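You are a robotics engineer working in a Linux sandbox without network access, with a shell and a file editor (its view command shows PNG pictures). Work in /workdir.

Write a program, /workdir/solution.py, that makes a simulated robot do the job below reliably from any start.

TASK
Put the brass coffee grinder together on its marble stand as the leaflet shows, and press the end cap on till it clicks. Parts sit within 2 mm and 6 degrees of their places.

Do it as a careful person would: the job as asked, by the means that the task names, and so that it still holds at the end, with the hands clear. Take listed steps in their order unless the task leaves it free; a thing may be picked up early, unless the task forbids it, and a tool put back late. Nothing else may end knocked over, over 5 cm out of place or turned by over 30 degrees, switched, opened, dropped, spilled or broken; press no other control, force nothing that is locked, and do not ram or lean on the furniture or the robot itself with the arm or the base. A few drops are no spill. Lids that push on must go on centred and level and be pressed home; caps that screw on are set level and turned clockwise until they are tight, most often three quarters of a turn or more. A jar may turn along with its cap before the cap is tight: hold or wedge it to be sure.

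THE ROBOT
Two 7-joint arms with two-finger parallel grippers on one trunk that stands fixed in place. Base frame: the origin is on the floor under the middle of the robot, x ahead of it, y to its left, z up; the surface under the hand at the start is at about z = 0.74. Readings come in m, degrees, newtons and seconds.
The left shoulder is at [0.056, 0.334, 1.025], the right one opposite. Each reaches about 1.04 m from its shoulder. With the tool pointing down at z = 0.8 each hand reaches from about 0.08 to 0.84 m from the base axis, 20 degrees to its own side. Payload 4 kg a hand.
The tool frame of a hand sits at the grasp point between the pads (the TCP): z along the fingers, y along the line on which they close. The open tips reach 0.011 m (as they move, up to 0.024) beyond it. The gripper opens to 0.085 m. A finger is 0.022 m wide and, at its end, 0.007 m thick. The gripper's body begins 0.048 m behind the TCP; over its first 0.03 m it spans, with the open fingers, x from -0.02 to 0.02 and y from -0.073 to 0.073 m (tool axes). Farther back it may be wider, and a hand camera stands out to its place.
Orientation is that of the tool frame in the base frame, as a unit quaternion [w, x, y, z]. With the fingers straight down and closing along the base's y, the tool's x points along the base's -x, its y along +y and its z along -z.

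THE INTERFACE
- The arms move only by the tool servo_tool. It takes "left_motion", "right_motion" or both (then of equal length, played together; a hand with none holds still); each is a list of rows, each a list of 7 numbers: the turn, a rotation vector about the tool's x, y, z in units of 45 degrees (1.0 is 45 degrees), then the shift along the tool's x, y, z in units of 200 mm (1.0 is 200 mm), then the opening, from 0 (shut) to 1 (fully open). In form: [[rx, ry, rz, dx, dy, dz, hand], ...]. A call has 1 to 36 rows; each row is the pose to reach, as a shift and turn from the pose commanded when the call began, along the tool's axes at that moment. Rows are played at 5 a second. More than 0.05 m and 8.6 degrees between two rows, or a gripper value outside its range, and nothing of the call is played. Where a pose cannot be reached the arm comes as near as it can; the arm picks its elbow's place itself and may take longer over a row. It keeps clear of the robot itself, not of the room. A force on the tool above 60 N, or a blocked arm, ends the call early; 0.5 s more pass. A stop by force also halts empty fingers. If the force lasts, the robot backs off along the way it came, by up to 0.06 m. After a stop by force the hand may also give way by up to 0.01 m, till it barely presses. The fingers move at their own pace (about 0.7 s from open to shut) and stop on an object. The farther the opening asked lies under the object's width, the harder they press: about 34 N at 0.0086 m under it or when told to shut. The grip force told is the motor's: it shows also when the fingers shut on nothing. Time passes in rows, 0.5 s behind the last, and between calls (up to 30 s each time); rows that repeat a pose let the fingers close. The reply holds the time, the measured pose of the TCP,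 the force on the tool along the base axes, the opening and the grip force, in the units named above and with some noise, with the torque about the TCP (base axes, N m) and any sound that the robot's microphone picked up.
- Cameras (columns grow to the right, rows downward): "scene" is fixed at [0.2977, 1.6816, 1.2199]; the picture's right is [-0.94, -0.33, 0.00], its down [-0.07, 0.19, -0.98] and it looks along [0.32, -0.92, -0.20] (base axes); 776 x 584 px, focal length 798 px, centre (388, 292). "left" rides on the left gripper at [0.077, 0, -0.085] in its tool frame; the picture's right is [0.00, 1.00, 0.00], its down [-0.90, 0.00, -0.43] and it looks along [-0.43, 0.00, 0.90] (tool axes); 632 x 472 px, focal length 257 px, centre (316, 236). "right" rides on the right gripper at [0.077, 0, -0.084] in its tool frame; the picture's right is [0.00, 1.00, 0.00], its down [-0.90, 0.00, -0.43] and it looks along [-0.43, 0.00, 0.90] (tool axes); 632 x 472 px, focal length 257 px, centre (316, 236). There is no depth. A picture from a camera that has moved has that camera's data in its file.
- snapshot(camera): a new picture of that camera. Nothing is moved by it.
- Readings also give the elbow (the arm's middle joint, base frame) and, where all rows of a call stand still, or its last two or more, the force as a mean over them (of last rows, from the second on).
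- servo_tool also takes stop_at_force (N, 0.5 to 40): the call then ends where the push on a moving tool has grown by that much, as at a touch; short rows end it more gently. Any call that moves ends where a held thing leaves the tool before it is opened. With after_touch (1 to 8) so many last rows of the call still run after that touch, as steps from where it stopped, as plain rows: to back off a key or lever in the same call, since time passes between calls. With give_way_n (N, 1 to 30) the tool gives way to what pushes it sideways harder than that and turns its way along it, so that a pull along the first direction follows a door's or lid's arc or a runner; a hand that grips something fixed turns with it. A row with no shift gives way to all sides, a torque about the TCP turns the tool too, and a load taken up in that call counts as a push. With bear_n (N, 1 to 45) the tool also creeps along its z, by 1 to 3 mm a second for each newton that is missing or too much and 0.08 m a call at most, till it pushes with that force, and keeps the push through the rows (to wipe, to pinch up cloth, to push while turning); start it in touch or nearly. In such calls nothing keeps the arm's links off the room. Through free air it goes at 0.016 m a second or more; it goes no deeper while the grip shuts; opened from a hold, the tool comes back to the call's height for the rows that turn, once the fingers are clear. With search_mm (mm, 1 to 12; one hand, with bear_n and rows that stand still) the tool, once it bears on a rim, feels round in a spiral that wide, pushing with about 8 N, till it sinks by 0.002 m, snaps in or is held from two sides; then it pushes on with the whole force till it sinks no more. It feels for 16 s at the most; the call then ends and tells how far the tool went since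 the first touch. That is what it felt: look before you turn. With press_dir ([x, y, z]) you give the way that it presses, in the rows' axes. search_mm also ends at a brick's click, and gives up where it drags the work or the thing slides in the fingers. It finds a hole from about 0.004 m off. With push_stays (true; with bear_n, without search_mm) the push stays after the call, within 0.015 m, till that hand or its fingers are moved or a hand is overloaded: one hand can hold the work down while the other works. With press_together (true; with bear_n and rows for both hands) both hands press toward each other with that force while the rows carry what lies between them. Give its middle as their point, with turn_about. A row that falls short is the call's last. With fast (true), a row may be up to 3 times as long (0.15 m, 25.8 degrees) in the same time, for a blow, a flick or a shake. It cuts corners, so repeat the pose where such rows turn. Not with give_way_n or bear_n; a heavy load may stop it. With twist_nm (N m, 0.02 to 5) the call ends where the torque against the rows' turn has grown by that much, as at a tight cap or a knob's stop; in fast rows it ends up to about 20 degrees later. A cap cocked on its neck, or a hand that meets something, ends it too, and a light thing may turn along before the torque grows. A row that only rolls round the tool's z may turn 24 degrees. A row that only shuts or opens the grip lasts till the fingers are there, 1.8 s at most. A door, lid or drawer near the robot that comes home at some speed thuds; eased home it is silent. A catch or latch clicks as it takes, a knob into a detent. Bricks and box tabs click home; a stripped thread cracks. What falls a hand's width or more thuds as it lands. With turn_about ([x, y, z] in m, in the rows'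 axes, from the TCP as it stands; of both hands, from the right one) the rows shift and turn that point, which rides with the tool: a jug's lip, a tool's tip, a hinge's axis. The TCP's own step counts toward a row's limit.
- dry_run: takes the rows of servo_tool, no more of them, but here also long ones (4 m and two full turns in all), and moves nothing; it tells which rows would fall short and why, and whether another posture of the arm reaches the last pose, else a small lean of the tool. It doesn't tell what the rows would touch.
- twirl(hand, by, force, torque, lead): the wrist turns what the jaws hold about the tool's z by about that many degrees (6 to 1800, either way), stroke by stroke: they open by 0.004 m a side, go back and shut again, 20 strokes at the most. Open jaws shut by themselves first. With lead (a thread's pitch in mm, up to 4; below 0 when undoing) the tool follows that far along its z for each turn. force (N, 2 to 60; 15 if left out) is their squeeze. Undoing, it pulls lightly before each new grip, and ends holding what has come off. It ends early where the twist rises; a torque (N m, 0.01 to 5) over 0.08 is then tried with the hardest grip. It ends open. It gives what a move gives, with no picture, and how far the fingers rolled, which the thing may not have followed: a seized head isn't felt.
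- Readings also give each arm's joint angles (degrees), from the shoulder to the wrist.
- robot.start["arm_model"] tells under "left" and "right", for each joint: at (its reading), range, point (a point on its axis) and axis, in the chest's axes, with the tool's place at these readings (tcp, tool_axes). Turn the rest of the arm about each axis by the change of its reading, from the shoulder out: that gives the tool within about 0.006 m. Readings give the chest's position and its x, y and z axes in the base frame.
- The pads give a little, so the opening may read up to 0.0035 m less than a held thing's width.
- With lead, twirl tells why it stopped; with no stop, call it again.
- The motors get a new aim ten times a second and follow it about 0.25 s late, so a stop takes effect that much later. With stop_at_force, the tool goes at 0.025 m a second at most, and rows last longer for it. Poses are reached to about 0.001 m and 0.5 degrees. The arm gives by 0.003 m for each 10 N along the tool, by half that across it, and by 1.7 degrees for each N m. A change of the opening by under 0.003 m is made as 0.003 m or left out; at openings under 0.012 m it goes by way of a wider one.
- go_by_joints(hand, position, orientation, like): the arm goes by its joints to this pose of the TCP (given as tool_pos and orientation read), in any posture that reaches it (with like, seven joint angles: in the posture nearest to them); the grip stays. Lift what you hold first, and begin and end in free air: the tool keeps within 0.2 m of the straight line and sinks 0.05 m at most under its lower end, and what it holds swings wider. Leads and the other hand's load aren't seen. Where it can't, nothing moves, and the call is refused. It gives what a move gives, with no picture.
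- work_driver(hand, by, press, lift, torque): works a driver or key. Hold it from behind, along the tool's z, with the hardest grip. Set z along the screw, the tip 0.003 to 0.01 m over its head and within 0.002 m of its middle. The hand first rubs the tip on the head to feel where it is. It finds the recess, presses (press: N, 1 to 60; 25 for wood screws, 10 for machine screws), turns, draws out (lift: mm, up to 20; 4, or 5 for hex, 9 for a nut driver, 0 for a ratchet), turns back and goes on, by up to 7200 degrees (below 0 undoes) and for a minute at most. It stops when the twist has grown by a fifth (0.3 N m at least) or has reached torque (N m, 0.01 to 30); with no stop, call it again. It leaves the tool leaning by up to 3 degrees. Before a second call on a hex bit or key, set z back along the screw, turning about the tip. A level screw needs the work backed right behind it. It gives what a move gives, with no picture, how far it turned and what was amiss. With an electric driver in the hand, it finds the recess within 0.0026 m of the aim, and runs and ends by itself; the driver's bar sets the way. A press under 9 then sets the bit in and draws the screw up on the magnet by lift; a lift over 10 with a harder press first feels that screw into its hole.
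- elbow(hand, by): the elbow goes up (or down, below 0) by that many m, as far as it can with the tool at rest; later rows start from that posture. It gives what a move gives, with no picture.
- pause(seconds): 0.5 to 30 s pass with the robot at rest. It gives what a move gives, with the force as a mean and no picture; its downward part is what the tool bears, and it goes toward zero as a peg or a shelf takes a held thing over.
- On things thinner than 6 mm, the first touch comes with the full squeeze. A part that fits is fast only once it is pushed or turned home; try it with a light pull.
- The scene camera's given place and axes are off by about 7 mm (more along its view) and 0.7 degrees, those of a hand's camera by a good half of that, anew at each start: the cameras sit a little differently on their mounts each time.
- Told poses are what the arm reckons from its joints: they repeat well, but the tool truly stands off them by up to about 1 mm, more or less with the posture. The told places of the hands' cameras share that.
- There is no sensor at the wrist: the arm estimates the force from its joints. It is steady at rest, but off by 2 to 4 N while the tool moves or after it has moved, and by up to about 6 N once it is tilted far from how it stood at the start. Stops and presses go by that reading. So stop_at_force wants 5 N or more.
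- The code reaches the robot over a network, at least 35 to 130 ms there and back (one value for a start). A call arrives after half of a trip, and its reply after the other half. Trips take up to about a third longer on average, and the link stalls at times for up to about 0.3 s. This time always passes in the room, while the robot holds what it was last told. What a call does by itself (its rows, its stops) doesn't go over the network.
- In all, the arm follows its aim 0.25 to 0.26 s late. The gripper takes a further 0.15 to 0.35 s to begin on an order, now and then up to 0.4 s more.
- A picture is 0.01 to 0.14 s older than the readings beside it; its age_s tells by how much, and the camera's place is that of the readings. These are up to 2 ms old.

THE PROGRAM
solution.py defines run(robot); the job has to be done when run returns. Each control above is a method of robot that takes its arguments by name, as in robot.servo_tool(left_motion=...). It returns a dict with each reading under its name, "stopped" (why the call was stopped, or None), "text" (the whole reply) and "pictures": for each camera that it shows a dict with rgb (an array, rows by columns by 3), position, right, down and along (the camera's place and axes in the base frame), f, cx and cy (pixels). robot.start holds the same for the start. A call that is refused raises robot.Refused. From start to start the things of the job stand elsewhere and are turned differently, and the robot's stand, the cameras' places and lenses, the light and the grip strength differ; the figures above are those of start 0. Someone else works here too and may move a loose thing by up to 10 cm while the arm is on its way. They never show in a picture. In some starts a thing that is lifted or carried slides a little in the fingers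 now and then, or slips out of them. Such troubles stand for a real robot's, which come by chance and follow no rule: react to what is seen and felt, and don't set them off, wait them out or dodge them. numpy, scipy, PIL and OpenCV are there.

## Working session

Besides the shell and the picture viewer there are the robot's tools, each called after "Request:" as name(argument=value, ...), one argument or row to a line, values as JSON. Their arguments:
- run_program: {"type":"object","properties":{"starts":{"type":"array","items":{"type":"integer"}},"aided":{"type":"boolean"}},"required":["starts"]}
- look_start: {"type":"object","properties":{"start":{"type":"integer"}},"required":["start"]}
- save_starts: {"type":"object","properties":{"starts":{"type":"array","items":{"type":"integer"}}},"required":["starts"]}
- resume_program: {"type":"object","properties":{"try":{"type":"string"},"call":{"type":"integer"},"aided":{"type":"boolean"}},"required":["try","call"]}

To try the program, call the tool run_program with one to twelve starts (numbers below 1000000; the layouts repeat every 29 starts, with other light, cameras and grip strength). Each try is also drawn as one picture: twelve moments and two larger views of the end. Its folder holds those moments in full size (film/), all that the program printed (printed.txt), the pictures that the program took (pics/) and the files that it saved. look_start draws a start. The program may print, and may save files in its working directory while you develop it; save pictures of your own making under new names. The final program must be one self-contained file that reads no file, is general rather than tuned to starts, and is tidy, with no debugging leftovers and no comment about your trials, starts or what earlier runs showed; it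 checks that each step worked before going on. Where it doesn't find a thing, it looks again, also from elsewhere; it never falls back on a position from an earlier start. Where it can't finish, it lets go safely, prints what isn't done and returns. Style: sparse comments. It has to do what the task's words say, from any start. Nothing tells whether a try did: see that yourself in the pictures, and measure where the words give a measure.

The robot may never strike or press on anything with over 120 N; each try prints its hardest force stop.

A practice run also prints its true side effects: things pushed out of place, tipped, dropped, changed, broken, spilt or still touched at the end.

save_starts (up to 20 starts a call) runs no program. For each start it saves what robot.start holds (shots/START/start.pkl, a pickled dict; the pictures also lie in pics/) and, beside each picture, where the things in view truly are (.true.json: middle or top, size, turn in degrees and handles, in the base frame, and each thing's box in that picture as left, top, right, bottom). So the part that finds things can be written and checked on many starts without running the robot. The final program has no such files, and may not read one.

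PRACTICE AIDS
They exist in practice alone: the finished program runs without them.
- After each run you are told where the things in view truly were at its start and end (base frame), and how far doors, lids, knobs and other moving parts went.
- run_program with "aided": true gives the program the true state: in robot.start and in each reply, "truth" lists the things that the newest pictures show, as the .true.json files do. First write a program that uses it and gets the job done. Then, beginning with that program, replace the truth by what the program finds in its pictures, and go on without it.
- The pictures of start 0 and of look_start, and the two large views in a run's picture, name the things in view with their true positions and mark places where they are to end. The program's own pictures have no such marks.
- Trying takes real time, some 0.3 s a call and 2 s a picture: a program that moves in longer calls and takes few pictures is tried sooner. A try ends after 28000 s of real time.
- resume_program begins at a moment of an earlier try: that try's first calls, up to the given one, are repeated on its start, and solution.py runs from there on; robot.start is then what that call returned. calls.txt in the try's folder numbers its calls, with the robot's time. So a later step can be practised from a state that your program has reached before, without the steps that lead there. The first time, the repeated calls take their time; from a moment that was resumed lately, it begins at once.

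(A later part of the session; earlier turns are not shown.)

```bash
cd /workdir && cat src/e_fit.py src/f_arm.py
```

```text
def calibrate(views):
    """The camera's true place on its hand, from pictures of the open fingers."""
    t = np.linspace(0, 1, 10)[:, None]
    edges = np.vstack([FINGER_EDGES, FINGER_EDGES * [1, -1, 1]])
    points = np.vstack([a + t * (b - a) for a, b in edges])
    ahead = points + np.repeat(unit(edges[:, 1] - edges[:, 0]), len(t), 0) * 1e-4
    spread = np.r_[4 * MM * np.ones(3), np.radians([0.3, 0.3, 0.3])]

    def mount(x):
        return MOUNT @ Pose(MOUNT.R.T @ (x * spread)[:3], turn((x * spread)[3:]))

    def project(x, p):
        d = mount(x).to_local(p)
        return d[..., :2] / d[..., 2:] * views[0].f + views[0].centre

    x = np.zeros(6)
    shifts = np.array(list(itertools.product(*[np.arange(-12, 12.1, 1.25)] * 2, range(-14, 15, 2)))) * MM
    normals = normals_of(project(x, points), project(x, ahead))
    uv = project(x, points[::2] - shifts[:, None])
    x[:3] = shifts[sum(v.edge_strength(uv, normals[::2], 2).mean(1) for v in views).argmax()] / spread[:3]
    for reach in (5, 3, 2, 2, 1.5, 1.5):
        uv = project(x, points)
        normals = normals_of(uv, project(x, ahead))
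        J = np.stack([((project(x + 1e-3 * e, points) - uv) * normals).sum(1) * 1e3 for e in np.eye(6)], 1)
        offsets, strength = np.hstack([v.nearest_edges(uv, normals, reach) for v in views])
        weights = strength * np.tile(views[0].frames(uv), len(views))
        x = x + robust_step(np.tile(J, (len(views), 1)), offsets, weights, reach / 5, -x)
    return mount(x)


def in_sight(view, points, others=()):
    """Which points lie in the picture with no hand or other thing before them."""
    uv = view.project(points)
    seen = view.frames(uv) & (view.camera.to_local(points)[:, 2] > 0.02)
    u, v = np.rint(uv[seen]).astype(int).T
    seen[seen] = np.linalg.norm(points[seen] - view.camera.p, axis=1) < view.hand_range[v, u]
    for shape, pose in others:
        seen[seen] = ~shape.hides(pose.to_local(points[seen]), pose.to_local(view.camera.p))
    return seen


def visible_outline(view, shape, pose, others=(), spacing=1.5):
    """World points, picture normals and weights of a part's outline."""
    eye = pose.to_local(view.camera.p)
    out = shape.outline(eye, spacing * np.linalg.norm(eye - shape.middle) / view.f)
    points, tangents = pose.to_world(out[:, :3]), out[:, 3:6] @ pose.R.T
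    seen = in_sight(view, points, [other for other in others if other[0] is not shape])
    points, tangents = points[seen], tangents[seen]
    uv, ahead = view.project(points), view.project(points + 1e-4 * tangents)
    length = np.linalg.norm(ahead - uv, axis=1) * np.linalg.norm(points - view.camera.p, axis=1) / (1e-4 * view.f)
    return points, normals_of(uv, ahead), out[seen, 6] * np.minimum(length, 1)


def freedom(shift, tilt, yaw=0.0, axes=np.eye(3)):
    """The motions a fit may use, one spread each: shifts (mm) and turns (degrees) along the axes."""
    spreads = np.r_[np.ones(3) * shift * MM, np.radians(np.r_[np.ones(2) * tilt, yaw])]
    return (np.kron(np.eye(2), axes.T) * spreads[:, None])[spreads > 0]


def moved(pose, twist, pivot):
    R = turn(twist[3:])
    return Pose(pivot + R @ (pose.p - pivot) + twist[:3], R @ pose.R)


def support(views, shape, pose, others=()):
    """The share of the outline that lies on edges, for each view that shows enough of it."""
    shares = []
    for view in views:
        points, normals, weights = visible_outline(view, shape, pose, others)
        if weights.sum() > 8:
            offsets, strength = view.nearest_edges(view.project(points), normals, 1.5)
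            shares.append(np.average(strength * np.exp(-(offsets / 1.2) ** 2), weights=weights))
    return shares


def fit(views, shape, pose, free, others=(), reaches=(4, 3, 2, 1.5), pivot=None, prior=None):
    """Pulls a part's outline onto the edges in the views; returns its pose."""
    pivot, prior = shape.middle if pivot is None else pivot, prior or pose
    off = np.r_[pose.to_world(pivot) - prior.to_world(pivot), rotvec(pose.R @ prior.R.T)]
    x = np.linalg.lstsq(free.T, off, rcond=None)[0]
    for reach in reaches:
        centre, rows = pose.to_world(pivot), []
        for view in views:
            points, normals, weights = visible_outline(view, shape, pose, others)
            if len(points):
                uv = view.project(points)
                motion = free[:, None, :3] + np.cross(free[:, None, 3:], points - centre)
                J = ((view.project(points + 1e-3 * motion) - uv) * normals).sum(-1).T * 1e3
                offsets, strength = view.nearest_edges(uv, normals, reach)
                rows.append(np.c_[J, offsets, weights * strength])
        if not rows:
            break
        rows = np.vstack(rows)
        step = robust_step(rows[:, :-2], rows[:, -2], rows[:, -1], reach / 3, -x)
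        x, pose = x + step, moved(pose, step @ free, centre)
    return pose


def slide(views, items, shifts, others=(), blur=1.0):
    """How well the outlines of the (shape, pose) items meet edges at each of the shifts."""
    total, weight = np.zeros(len(shifts)), 1e-6
    for view, (shape, pose) in itertools.product(views, items):
        points, normals, weights = visible_outline(view, shape, pose, others, 2.5)
        if len(points):
            total += view.edge_strength(view.project(points + shifts[:, None]), normals, blur) @ weights
            weight += weights.sum()
    return total / weight


def sweep(views, points, tangents, shifts, blur):
    """Like slide, for a figure that looks the same from anywhere and shifts of any length."""
    points, total, weight = points + shifts[..., None, :], 0, 3
    for view in views:
        uv = view.project(points)
        seen = sample(view.hand_range, uv) > 8
        normals = normals_of(uv, view.project(points + tangents * MM))
        total, weight = total + (view.edge_strength(uv, normals, blur) * seen).sum(-1), weight + seen.sum(-1)
    return total / weight


def contrast(views, shape, pose, shifts):
    """How much more of the part's colours lies within its silhouette than around it, at each shift."""
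    total, weight, middle = np.zeros(len(shifts)), 0.1, pose.to_world(shape.middle)
    for view, (mix, pieces) in itertools.product(views, shape.patches):
        pieces = [view.project(pose.to_world(piece)) for piece in pieces]
        low, high = np.vstack(pieces).min(0), np.vstack(pieces).max(0)
        if (high - low).max() > 600:
            continue
        cell = min(np.sqrt((high - low).prod()) / 16, 2.5)
        mask = np.zeros(((high - low)[::-1] / cell + 10).astype(int), np.uint8)
        for piece in pieces:
            cv2.fillConvexPoly(mask, cv2.convexHull(np.rint((piece - low) / cell + 4).astype(np.int32)), 1)
        offsets = low - 4 * cell + view.project(middle + shifts)[:, None] - view.project(middle)
        means, shares = [], []
        for region in (mask, cv2.dilate(mask, np.ones((7, 7))) - mask):
            uv = np.argwhere(region)[:, ::-1] * cell
            paint, free = sample(view.paint(mix), offsets + uv[::len(uv) // 150 + 1]).mean(1).T
            means, shares = means + [paint / (free + 1e-3)], shares + [free]
        share = ramp(np.minimum(*shares), 0.3, 1) * (0.3 / np.linalg.norm(middle - view.camera.p)) ** 2
        total, weight = total + share * (means[0] - means[1]), weight + share / len(shape.patches)
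    return total / weight


def marking(views, shape, pose):
    """Above zero where the part's wall shows its mark the right way up."""
    if not shape.mark:
        return 0
    (mix, *heights), around, total, weight = shape.mark, toward(np.arange(0, 360, 4)), 0, 1
    rings = pose.to_world(np.array([around * shape.radius + height * MM * EZ for height in heights]))
    for view in views:
        facing = ramp((unit(view.camera.p - rings[0]) * (around @ pose.R.T)).sum(1), 0.2, 0.6)
        facing *= in_sight(view, rings[0]) & in_sight(view, rings[1])
        strong, weak = sample(view.paint(mix), view.project(rings))[..., 0]
        total, weight = total + facing @ (strong - weak), weight + facing.sum()
    return total / weight


def likeness(views, shape, pose, others=()):
    """How much the pictures show the part at this pose, by edges and colours; near one at best."""
    shares = support(views, shape, pose, others)
    colours = contrast(views, shape, pose, np.zeros((1, 3)))[0]
    hidden = 1 - max((in_sight(view, pose.to_world(shape.hull[::5])).mean() for view in views), default=0)
    return (np.sum(shares) / (len(shares) + 0.1) + 0.7 * np.clip(colours, -1 + (shape is SPINDLE), 0.8)
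            + marking(views, shape, pose) - 0.4 * max(0, hidden - 0.3))


def grid(half, step, axes=np.eye(3)):
    """Shifts within half (mm, for each axis) at the given step (mm)."""
    spans = [np.arange(-int(h / step), int(h / step) + 1) * step for h in half]
    return np.array(list(itertools.product(*spans))) * MM @ axes.T


# The arms

class Chain:
    """An arm's kinematics, for many postures at once."""

    def __init__(self, start, name):
        model, chest = start["arm_model"][name], Pose(start["chest position"], np.transpose(start["chest axes"]))
        self.zero, self.limits = np.array(model["at"]), np.array(model["range"])
        self.points, self.axes = chest.to_world(np.array(model["point"])), unit(np.array(model["axis"])) @ chest.R.T
        self.tool = chest @ Pose(model["tcp"], np.transpose(model["tool_axes"]))
        self.shoulder = self.points[1]

    def forward(self, q):
        """Tool places and axes, and each joint's point and axis."""
        R, shift, points, axes = np.tile(np.eye(3), (len(q), 1, 1)), 0, [], []
        for point, axis, change in zip(self.points, self.axes, (q - self.zero).T):
            points.append(R @ point + shift)
            axes.append(R @ axis)
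            R = R @ spin(axis, change)
            shift = points[-1] - R @ point
        return R @ self.tool.p + shift, R @ self.tool.R, np.stack(points, 1), np.stack(axes, 1)

    def refine(self, p, R, q, rounds=25):
        """Postures near q that reach the poses with the third joint kept, and whether they do."""
        q, free = np.array(q, float), [0, 1, 3, 4, 5, 6]
        misses, active = np.ones(len(q)), np.arange(len(q))
        for _ in range(rounds):
            at, axes_at, points, axes = self.forward(q[active])
            error = np.c_[p[active] - at, 0.3 * rotvec(R[active] @ axes_at.transpose(0, 2, 1))]
            misses[active] = np.linalg.norm(error, axis=1)
            go_on = misses[active] > 0.3 * MM
            J = np.concatenate([np.cross(axes, at[:, None] - points), 0.3 * axes], 2)[go_on][:, free]
            active = active[go_on]
            if not len(active):
                break
            step = np.linalg.solve(J @ J.transpose(0, 2, 1) + 2e-4 * np.eye(6), J @ error[go_on, :, None])[..., 0]
            q[np.ix_(active, free)] += np.degrees(step / np.maximum(1, np.abs(step).max(1, keepdims=True) / 0.6))
        return q, misses < MM

    def strain(self, q):
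        """A cost that grows near joint limits and singular postures."""
        room = np.minimum(q - self.limits[:, 0], self.limits[:, 1] - q)
        room[:, 5] = np.minimum(room[:, 5], np.abs(q[:, 5]) - 3)
        room[:, 3] -= 6
        return np.where(room.min(1) > 5, (np.maximum(0, 30 - room) ** 2).sum(1) / 400, np.inf)

    def solve(self, poses, side, now):
        """For each pose the easiest posture to get to from now, and its cost."""
        swivels = np.array([-25, -55, 5])
        p = np.repeat([pose.p for pose in poses], len(swivels), 0)
        R = np.repeat([pose.R for pose in poses], len(swivels), 0)
        out = p - 0.31 * R[:, :, 2] - self.shoulder
        radial = side * np.degrees(np.arctan2(out[:, 1], out[:, 0]))
        heading = side * np.degrees(np.arctan2(-R[:, 0, 1], R[:, 1, 1]))
        q = np.tile([0.0, 35, 0, 80, 0, 60, 0], (len(p), 1))
        q[:, 2] = np.tile(swivels, len(poses))
        q[:, 0], q[:, 6] = -radial - 0.5 * q[:, 2], wrap(180 + radial - heading)
        q, reached = self.refine(p, R, q)
        flipped = wrap(q[:, 5]) < 0
        q[flipped, 4:] = q[flipped, 4:] * [1, -1, 1] + [180, 0, 180]
        if flipped.any():
            q[flipped], reached[flipped] = self.refine(p[flipped], R[flipped], q[flipped], 8)
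        q = wrap(q)
        cost = self.strain(q) + np.abs(q[:, 2] - swivels[0]) / 80 + np.abs(q - now).max(1) / 150
        cost += np.maximum(0, np.abs(q[:, 4]) - 70) / 60 + (q[:, 6] > 60)
        cost = np.where(reached & (q[:, 1] > -30), cost, np.inf).reshape(len(poses), -1)
        best = cost.argmin(1) + len(swivels) * np.arange(len(poses))
        return q[best], cost.min(1)

    def follow(self, q, poses):
        """The postures that carry on from q through the poses, or None."""
        path = [q]
        for pose in poses:
            q, reached = self.refine(pose.p[None], pose.R[None], path[-1][None])
            if not reached[0] or np.isinf(self.strain(q)[0]) or np.abs(q[0] - path[-1]).max() > 70:
                return None
            path.append(q[0])
        return path[1:]


class Arm:
    def __init__(self, start, name):
        self.name, self.side = name, 1 if name == "left" else -1
        self.chain, self.mount = Chain(start, name), MOUNT
        self.opening, self.middle = FULL_OPEN, 0.0
        self.held, self.in_hand = None, None
        self.read(start)

    def read(self, reply):
        w, x, y, z = reply[self.name + "_orientation"]
        self.tool = Pose(reply[self.name + "_tool_pos"], Rotation.from_quat([x, y, z, w]).as_matrix())
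        self.q = np.array(reply[self.name + "_joint angles"], float)
        self.width = reply[self.name + "_grip_width"]
        self.force = np.array(reply[self.name + "_contact_force"], float)

    def solve(self, poses):
        """Postures and costs; reaching over to the other arm's side of the work costs more."""
        postures, costs = self.chain.solve(poses, self.side, self.q)
        back = np.array([pose.to_world(np.array([0.04, 0, -0.2]))[1] for pose in poses])
        return postures, costs + np.maximum(0, 0.03 - self.side * (back - self.middle)) / 0.06

    def rows(self, path, step, hold):
        """Servo rows along straight lines through the poses."""
        rows, last, back = [], self.tool, self.tool.inverse()
        for pose in path:
            turned = np.degrees(np.linalg.norm(rotvec(last.R.T @ pose.R)))
            count = int(max(np.linalg.norm(pose.p - last.p) / step, turned / 7.5)) + 1
            for k in range(1, count + 1):
                local = back @ last.blend(pose, k / count)
                rows.append([*np.degrees(rotvec(local.R)) / 45, *local.p / 0.2, self.opening / FULL_OPEN])
            last = pose
        return np.array(rows + rows[-1:] * hold).tolist()

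    def links(self, q):
        """Points along the middle of the forearm and wrist."""
        joints = self.chain.forward(np.atleast_2d(q))[2]
        t = np.linspace(0, 1, 5)[:, None, None]
        return np.vstack([joints[:, 3] + t * (joints[:, 5] - joints[:, 3]),
                          joints[:, 5] + t * (joints[:, 6] - joints[:, 5])]).transpose(1, 0, 2)
```

```bash
cd /workdir && cat src/g_rig.py; cat aid.py; cat stress.txt
```

```text
class Rig:
    """Both arms, and what is known of the things they move among."""

    def __init__(self, robot):
        self.robot = robot
        self.arms = [Arm(robot.start, name) for name in ("left", "right")]
        self.things, self.last_seen, self.placed, self.dropped, self.tried = {}, {}, [], set(), []
        self.clutter, self.parking, self.clicked = np.zeros((0, 3)), False, False

    def note(self, *a):
        pass

    def remember(self, shape, pose):
        """Notes where a thing is; what is assembled goes along with the stand."""
        for part in self.placed if shape is STAND else []:
            self.things[part] = self.things[part] + (pose.p - self.last_seen[STAND])
        self.things[shape], self.last_seen[shape] = pose, pose.p

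    def forget(self, shape):
        self.things.pop(shape, None)

    def lose(self, shape, near):
        self.forget(shape)
        self.dropped.add(shape)
        self.last_seen[shape] = near

    def other(self, arm):
        return self.arms[arm is self.arms[0]]

    def call(self, control, **arguments):
        try:
            reply = getattr(self.robot, control)(**arguments)
        except self.robot.Refused as refusal:
            raise Trouble(f"{control} was refused: {refusal}")
        for arm in self.arms:
            arm.read(reply)
        self.clicked |= any(sound in str(reply.get("heard")) for sound in ("click", "snap"))
        return reply

    def check_hold(self, arm):
        if arm.held and arm.width < arm.held.width - 0.005:
            part, arm.held = arm.held.part, None
            self.lose(part, (arm.tool @ arm.in_hand).p)
            raise Trouble(f"the {part.name} slipped out of the fingers")

    def finish(self, arm, reply):
        """Ends a move through free air, which nothing should have stopped."""
        if reply["stopped"]:
            self.call("pause", seconds=1.0)
        self.check_hold(arm)
        if reply["stopped"]:
            raise Trouble(f"the {arm.name} arm was stopped: {reply['stopped']}")

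    def servo(self, arm, rows, **options):
        motion, other = {arm.name + "_motion": rows}, self.other(arm)
        if np.any(np.array(rows)[:, :6]) and not self.apart(arm, arm.q, other.q, 0.3) and not self.parking:
            text = self.robot.dry_run(**motion)["text"]
            if "other arm" in text:
                self.note(text)
                self.park(other)
        reply = self.call("servo_tool", **motion, **options)
        if any("out of reach" in key for key in reply):
            self.check_hold(arm)
            raise Trouble(f"the {arm.name} arm fell short")
        return reply

    def move(self, arm, *path, step=0.03):
        path = list(path)
        while len(arm.rows(path, step, 1)) > 36:
            self.move(arm, path.pop(0) if len(path) > 1 else arm.tool.blend(path[0], 0.5), step=step)
        self.finish(arm, self.servo(arm, arm.rows(path, step, 1)))

    def feel(self, arm, goal, force=6, step=0.003):
        """Goes straight to the goal or to a touch; returns the way that was left."""
        step = max(step, np.linalg.norm(goal.p - arm.tool.p) / 33)
        reply = self.servo(arm, arm.rows([goal], step, 1), stop_at_force=force)
        if reply["stopped"]:
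            self.call("pause", seconds=0.6)
        self.check_hold(arm)
        return np.linalg.norm(goal.p - arm.tool.p)

    def grip(self, arm, opening):
        arm.opening = min(opening, FULL_OPEN)
        self.servo(arm, [[0.0] * 6 + [arm.opening / FULL_OPEN]] * 3)

    def look(self, arm):
        picture = self.robot.snapshot(camera=arm.name)["pictures"][arm.name]
        return View(picture, arm.tool @ arm.mount, [(a.tool, a.width) for a in self.arms])

    def ground(self, points):
        """The height of the table or the board under the points."""
        if BOARD not in self.things:
            return np.full(np.shape(points)[:-1], TABLE + BOARD.height)
        inside = np.abs(self.things[BOARD].to_local(points)[..., :2]) < BOARD.boxes[1][0, :2]
        return TABLE + BOARD.height * inside.all(-1)

    def table_room(self, points):
        """How far the points are from the table's front edge, its left edge and the round corner between them."""
        local = self.things[BOARD].to_local(points)[..., :2]
        return 0.28 - np.linalg.norm(np.maximum((local - [-0.135, 0.165]) * [-1, 1], 0), axis=-1)

    def floor(self, points):
        """The height of the ground, or of the stand's top."""
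        if STAND not in self.things:
            return self.ground(points)
        stand = self.things[STAND]
        out = np.linalg.norm(points[..., :2] - stand.p[:2], axis=-1)
        return np.where((out > 0.025) & (out < STAND.radius), stand.p[2] + STAND.height, self.ground(points))

    def over_stand(self, point):
        return STAND in self.things and np.linalg.norm(flat(point - self.things[STAND].p)) < 0.025

    def obstacles(self, *but):
        hulls = [pose.to_world(shape.hull) for shape, pose in self.things.items() if shape not in but]
        return np.vstack(hulls + [self.clutter])

    def occluders(self, *but):
        return [(shape, pose) for shape, pose in self.things.items() if shape not in but + (BOARD,)]

    def gap(self, tool, width, points, load=None, far=0.03):
        """How near a hand, or its load, comes to the points or to the surface below."""
        centres, halves = hand_boxes(width)
        halves[4:] += 3 * MM
        bodies = [(tool, centres, halves)] + ([(tool @ load[1], *load[0].boxes)] if load else [])
        least = far
        for pose, centres, halves in bodies:
            corners = pose.to_world(centres[:, None] + halves[:, None] * CORNERS)
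            least = min(least, box_gap(pose.to_local(points), centres, halves, far),
                        (corners[..., 2] - self.floor(corners)).min() + 3 * MM)
        return least

    def hand_points(self, tool, width):
        return tool.to_world(np.vstack([box_edges(*box, 0.01) for box in zip(*hand_boxes(width))]))

    def apart(self, arm, q, other_q, margin=0.18):
        """Whether the forearms and wrists keep clear of each other."""
        mine, theirs = arm.links(q).reshape(-1, 1, 3), self.other(arm).links(other_q).reshape(-1, 3)
        return np.linalg.norm(mine - theirs, axis=2).min() > margin

    def make_room(self, arm, *tools):
        """Takes the other hand away if it is near any of these poses."""
        other = self.other(arm)
        points = self.hand_points(other.tool, other.width)
        width = arm.width if arm.held else arm.opening
        if not self.parking and any(box_gap(tool.to_local(points), *hand_boxes(width)) < 0.015 for tool in tools):
            self.park(other)

    def route(self, arm, goal, posture, mind_other=True):
        """A clear way to the goal: straight out, across by the joints through some postures, straight in."""
        other, points = self.other(arm), self.obstacles()
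        if mind_other:
            points = np.vstack([points, self.hand_points(other.tool, other.width)])
        load = (arm.held.part, arm.in_hand) if arm.held else None
        width = arm.width if arm.held else max(arm.width, arm.opening)

        def gap(tool):
            return self.gap(tool, width, points, load)

        def exits(tool, q):
            """Poses that a straight line reaches: its length, the pose, its posture and its gap."""
            inward, margin = unit(flat(arm.chain.shoulder - tool.p)), min(0.012, gap(tool) - 3 * MM)
            out = [(0, tool, q, gap(tool))]
            for k, way in enumerate((EZ, EZ + 0.6 * inward, EZ + 1.5 * inward - tool.axis, -tool.axis)):
                last = q
                for length in np.arange(1, 9) * 0.035:
                    end = tool + length * unit(way)
                    postures = arm.chain.follow(last, [end])
                    if not postures or min(gap(end), gap(end + -0.017 * unit(way))) < margin:
                        break
                    last = postures[0]
                    out.append((length + 0.02 * k, end, last, gap(end)))
            return sorted(out, key=lambda option: option[0])

        def clear(a, b):
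            sweep = np.linspace(a[2], b[2], int(np.abs(b[2] - a[2]) @ [4, 3, 3, 3, 2, 2, 1] / 8) + 3)
            p, R, _, _ = arm.chain.forward(sweep)
            margins = np.min([end[3] - 4 * MM + 0.2 * np.linalg.norm(p - end[1].p, axis=1) for end in (a, b)], 0)
            return ((not mind_other or self.apart(arm, sweep, other.q, 0.14)) and p[:, 0].min() > 0.25
                    and all(gap(Pose(p[k], R[k])) > min(0.025, margins[k]) for k in np.argsort(p[:, 2])))

        starts, ends = exits(arm.tool, arm.q), exits(goal, posture)
        pairs = sorted(itertools.product(starts, ends), key=lambda pair: pair[0][0] + pair[1][0])
        for a, b in pairs[:40] + pairs[40:400:6]:
            if clear(a, b):
                return a[1], [b[2]]
        for elbow in (75, 95):
            q = np.r_[(arm.q[0] + posture[0]) / 2, 15, -25, elbow, (arm.q[4:] + posture[4:]) / 2]
            via = 0, Pose(*[value[0] for value in arm.chain.forward(q[None])[:2]]), q, 0.03
            a, b = (next((end for end in side if clear(end, via)), None) for side in (starts, ends))
            if a and b:
                return a[1], [q, b[2]]
        return None

    def travel(self, arm, goal, posture=None):
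        """Takes a hand through free air to the goal, clearing the other one away if need be."""
        if posture is None:
            (posture,), (cost,) = arm.solve([goal])
            if np.isinf(cost):
                raise Trouble(f"the {arm.name} arm cannot reach there")
        self.make_room(arm, goal)
        free = self.parking or self.apart(arm, posture, self.other(arm).q, 0.17)
        route = self.route(arm, goal, posture) if free else None
        if route is None and not self.parking:
            self.park(self.other(arm))
            route = self.route(arm, goal, posture)
        if route is None:
            raise Trouble(f"the {arm.name} arm has no clear way")
        start, postures = route
        if np.linalg.norm(start.p - arm.tool.p) > 2 * MM or (not arm.held and abs(arm.width - arm.opening) > 0.004):
            self.move(arm, start, step=0.04)
        for q in postures:
            self.swing_to(arm, q)
        if np.linalg.norm(goal.p - arm.tool.p) > 2 * MM or angle(goal.axis, arm.tool.axis) > 1:
            self.move(arm, goal, step=0.04)

    def swing_to(self, arm, posture):
        """Goes by the joints, in stages where the tool would stray far from a straight line."""
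        sweep = np.linspace(arm.q, posture, 2 * int(np.abs(posture - arm.q).max() / 30) + 3)
        p, R, _, _ = arm.chain.forward(sweep)
        if np.abs(posture - arm.q).max() < 5:
            return self.move(arm, Pose(p[-1], R[-1]))
        astray = np.linalg.norm(p - np.linspace(p[0], p[-1], len(p)), axis=1).max()
        if astray > 0.15 or p[:, 2].min() < min(p[0, 2], p[-1, 2]) - 0.035:
            self.swing_to(arm, sweep[len(sweep) // 2])
            return self.swing_to(arm, posture)
        x, y, z, w = Rotation.from_matrix(R[-1]).as_quat().tolist()
        try:
            reply = self.call("go_by_joints", hand=arm.name, position=p[-1].tolist(), orientation=[w, x, y, z],
                              like=posture.tolist())
        except Trouble:
            self.move(arm, *[Pose(*pose) for pose in zip(p[1:], R[1:])])
        else:
            self.finish(arm, reply)

    def park(self, arm):
        self.parking = True
        try:
            self.travel(arm, Pose([0.42, 0.42 * arm.side, 1.06], leaning(-80 * arm.side, 0)))
        finally:
            self.parking = False

    def vantages(self, arm, target, distances, slants):
        """Tool poses whose camera sees the target, at (elevation, lean) slants, with postures and costs."""
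        tools, costs = [], []
        for k, distance in enumerate(distances):
            for (n, (elevation, lean)), heading in itertools.product(enumerate(slants), HEADINGS):
                R = leaning(heading, lean)
                eye = target - distance * (spin(EZ, heading) @ spin(EY, elevation) @ EX)
                tools.append(Pose(eye - R @ arm.mount.p, R))
                costs.append(0.4 * k + 0.2 * n)
        postures, strain = arm.solve(tools)
        return tools, postures, strain + costs

    def view_from(self, arm, target, distances, slants, across=None, busy=()):
        """Brings a camera to see the target, if asked across a direction and clear of the other hand's work."""
        tools, postures, costs = self.vantages(arm, target, distances, slants)
        if across is not None:
            costs = costs + [3 * (unit(flat(target - t.to_world(arm.mount.p))) @ across) ** 2 for t in tools]
        points = np.vstack([self.obstacles()] + [self.hand_points(tool, width) for tool, width, _ in busy])
        for k in np.argsort(costs)[:np.isfinite(costs).sum()]:
            if (self.gap(tools[k], FULL_OPEN, points) > 0.02
                    and (not busy or self.apart(arm, postures[k], [q for *_, q in busy]))
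                    and self.route(arm, tools[k], postures[k], mind_other=False)):
                arm.opening = FULL_OPEN
                self.travel(arm, tools[k], postures[k])
                return True
        return False
import pickle as _pickle, time as _time, traceback as _tb, builtins as _b
np.set_printoptions(precision=1, suppress=True, linewidth=200)
_NAMES = dict(zip(['marble stand','grinder cup','black bearing','burr spindle','burr ring','grinder barrel','copper bearing','domed lid','red collar','grinder crank','end cap'], ORDER))
_notes = open('notes.txt', 'w')
class Logged(Job):
    def __init__(self, robot):
        self.truth = {}; self.clock = 0; self.log = []; self.tag = ''; self.ncall = 0
        outer = self
        class R:
            Refused = robot.Refused; start = robot.start
            def __getattr__(s, name):
                def f(**k):
                    try: r = getattr(robot, name)(**k)
                    except robot.Refused as e:
                        outer.note('  refused', name, str(e)[:300]); raise
                    outer.ncall += 1
                    outer.clock = r.get('clock', outer.clock); outer.seen(r)
                    if name != 'dry_run' and (r.get('stopped') or any('reach' in key and 'every row' not in key for key in r) or r.get('heard')):
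                        outer.note('  reply', name, r.get('stopped'), [(key, r[key]) for key in r if not key.startswith(('left_','right_','chest','pictures','truth','text','clock','stopped'))])
                    return r
                return f
        super().__init__(R()); self.seen(robot.start)
    def seen(self, r):
        t = r.get('truth') or []
        self.fresh = {x['name']: x for x in (t if isinstance(t, list) else t['things'])}
        self.truth.update(self.fresh)
    def note(self, *a):
        if a[0] == 'compare':
            _, view, guide, held, gs, hs = a
            a = ('  cmp', 'guide', guide*1000, 'held-guide', (held.p-guide)*1000, 'axis', np.degrees(held.axis[:2]), 'scores %.2f %.2f' % (gs, hs))
        if a[0] == 'search': a = (*a[:2], [(s, (p*1000).round().astype(int).tolist()) for s, p in a[2]])
        _b.print(f'[{self.ncall} {self.clock:.0f}s]', *a, file=_notes, flush=True)
    def look(self, arm):
        v = super().look(arm)
        self.log.append(dict(n=self.ncall, tag=[f.name for f in _tb.extract_stack()[-4:-1]], arm=arm.name, png=cv2.imencode('.png', v.rgb)[1], f=v.f,
            cam=(v.camera.p, v.camera.R), hands=[(t.p, t.R, w) for t, w in v.hands], truth=dict(self.fresh),
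            things={s.name: (p.p, p.R) for s, p in self.things.items()}, placed=[s.name for s in self.placed],
            held=[(a.name, a.held.part.name, a.in_hand.p, a.in_hand.R) for a in self.arms if a.held]))
        return v
    def park(self, arm):
        self.note('park', arm.name); super().park(arm)
    def inspect(self, arm, step):
        r = super().inspect(arm, step)
        key = [k for k, s in _NAMES.items() if s is step.part][0]; t = self.truth.get(key); s = self.truth.get('marble stand')
        if t and s: self.note('TRUE', key, (np.array(t['centre'])-s['centre'])[:2]*1000, 'z %.0f' % ((t['foot_top_z'][0]-s['foot_top_z'][0]-step.seat)*1000), 'tilt', t['tilt'], 'yaw', t['yaw'])
        return r
    def call(self, *a, **k):
        if self.errors > MAX_ERRORS: raise KeyboardInterrupt
        return super().call(*a, **k)
    errors = 0
    def fit_part(self, step):
        self.note('=====', step.part.name)
        super().fit_part(step)
    skew = 0; soft = False; drops = {}
    def insert(self, arm, step):
        key = next((k for k in self.drops if step.part.name.startswith(k)), None)
        way = key and arm.held is step and self.seating(arm, step, arm.in_hand)
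        if way:
            r, b, h = self.drops.pop(key); self.note('DROP', key, r, b, h)
            pose = Pose(self.things[STAND].p + r * MM * toward(b) + (self.clear_height(step) + step.seat + 0.012) * EZ, way[1].R)
            self.travel(arm, pose @ arm.in_hand.inverse())
            for _ in range(30):
                if pose.p[2] > self.things[STAND].p[2] + h * MM and self.gap((pose + -0.01 * EZ) @ arm.in_hand.inverse(), step.wide, self.obstacles(), (step.part, arm.in_hand)) > 0.003: pose = pose + -0.01 * EZ
            self.move(arm, pose @ arm.in_hand.inverse()); self.grip(arm, step.width + 0.012); self.call('pause', seconds=1.0); arm.width = 0; self.check_hold(arm)
        super().insert(arm, step)
    mids = ()
    def align(self, arm, seated, guide, entry):
        key = next((k for k in self.mids if arm.held.part.name.startswith(k)), None)
        if key:
            self.mids.remove(key); self.note('DROP mid', key)
            self.grip(arm, arm.held.width + 0.014); self.call('pause', seconds=1.0); arm.width = 0; self.check_hold(arm)
        return super().align(arm, seated, guide, entry)
    def choose_grasp(self, step, pose, destination):
        key = [k for k, s in _NAMES.items() if s is step.part][0]; t = self.truth.get(key)
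        if t and destination == self.seating: self.note('POSE', step.part.name, 'tilt %.0f true %s' % (pose.tilt, t['tilt']), (pose.to_world(step.part.middle) - t['centre']) * 1000)
        return super().choose_grasp(step, pose, destination)
    def close_on(self, arm, step, *a):
        super().close_on(arm, step, *a)
        if step.part is SPINDLE and self.skew: arm.in_hand = arm.in_hand @ Pose(R=spin(EZ, self.skew)); self.skew = 0
    def push(self, arm, depth):
        if self.soft and arm.held and arm.held.part is CAP: return
        super().push(arm, depth)
    def survey(self):
        super().survey()
        if not STRESS: return
        s = self.things[STAND].p; c = self.things[CUP].p
        key = min(STRESS, key=lambda k: np.hypot(k[0] - c[0], k[1] - c[1])); todo = STRESS[key]
        self.note('stress', todo); self.drops = {}
        for name, value in todo.items():
            if name in ('skew', 'soft', 'mids'): setattr(self, name, value)
            else: self.drops[name] = value
STRESS = @STRESS@
MAX_ERRORS = 14
_init = Trouble.__init__
def _count(s, *a):
    Logged.errors += 'refused' not in a[0]; _init(s, *a); _job[0].note('TROUBLE', *a)
Trouble.__init__ = _count
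_job = []
def run(robot):
    job = Logged(robot); _job.append(job)
    try:
        job.work()
        for arm in job.arms: job.withdraw(arm)
    except BaseException: job.note(_tb.format_exc()); print(_tb.format_exc().splitlines()[-1])
    _pickle.dump(job.log, open('log.pkl', 'wb'))
    print('placed', len(job.placed), 'clicked', job.clicked, 'cpu %.0f' % _time.process_time())
{(0.563, 0.083): {'cup': (3, 0, 0), 'spindle': (0, 0, 0), 'burr': (4, 90, 0), 'lid': (2, 90, 0)}, (0.531, 0.165): {'mids': ['black', 'barrel', 'lid'], 'skew': -12},
 (0.541, 0.161): {'mids': ['copper', 'crank'], 'end': (72, 60, 40)}, (0.665, 0.26): {'mids': ['spindle', 'end'], 'skew': -18, 'burr': (0, 0, 0)},
 (0.532, 0.252): {'barrel': (0, 0, 0), 'lid': (0, 0, 0), 'red': (0, 0, 0), 'skew': 12}, (0.553, 0.2): {'black': (0, 0, 0), 'copper': (0, 0, 0), 'end': (0, 0, 0), 'crank': (0,0,0)}}
```

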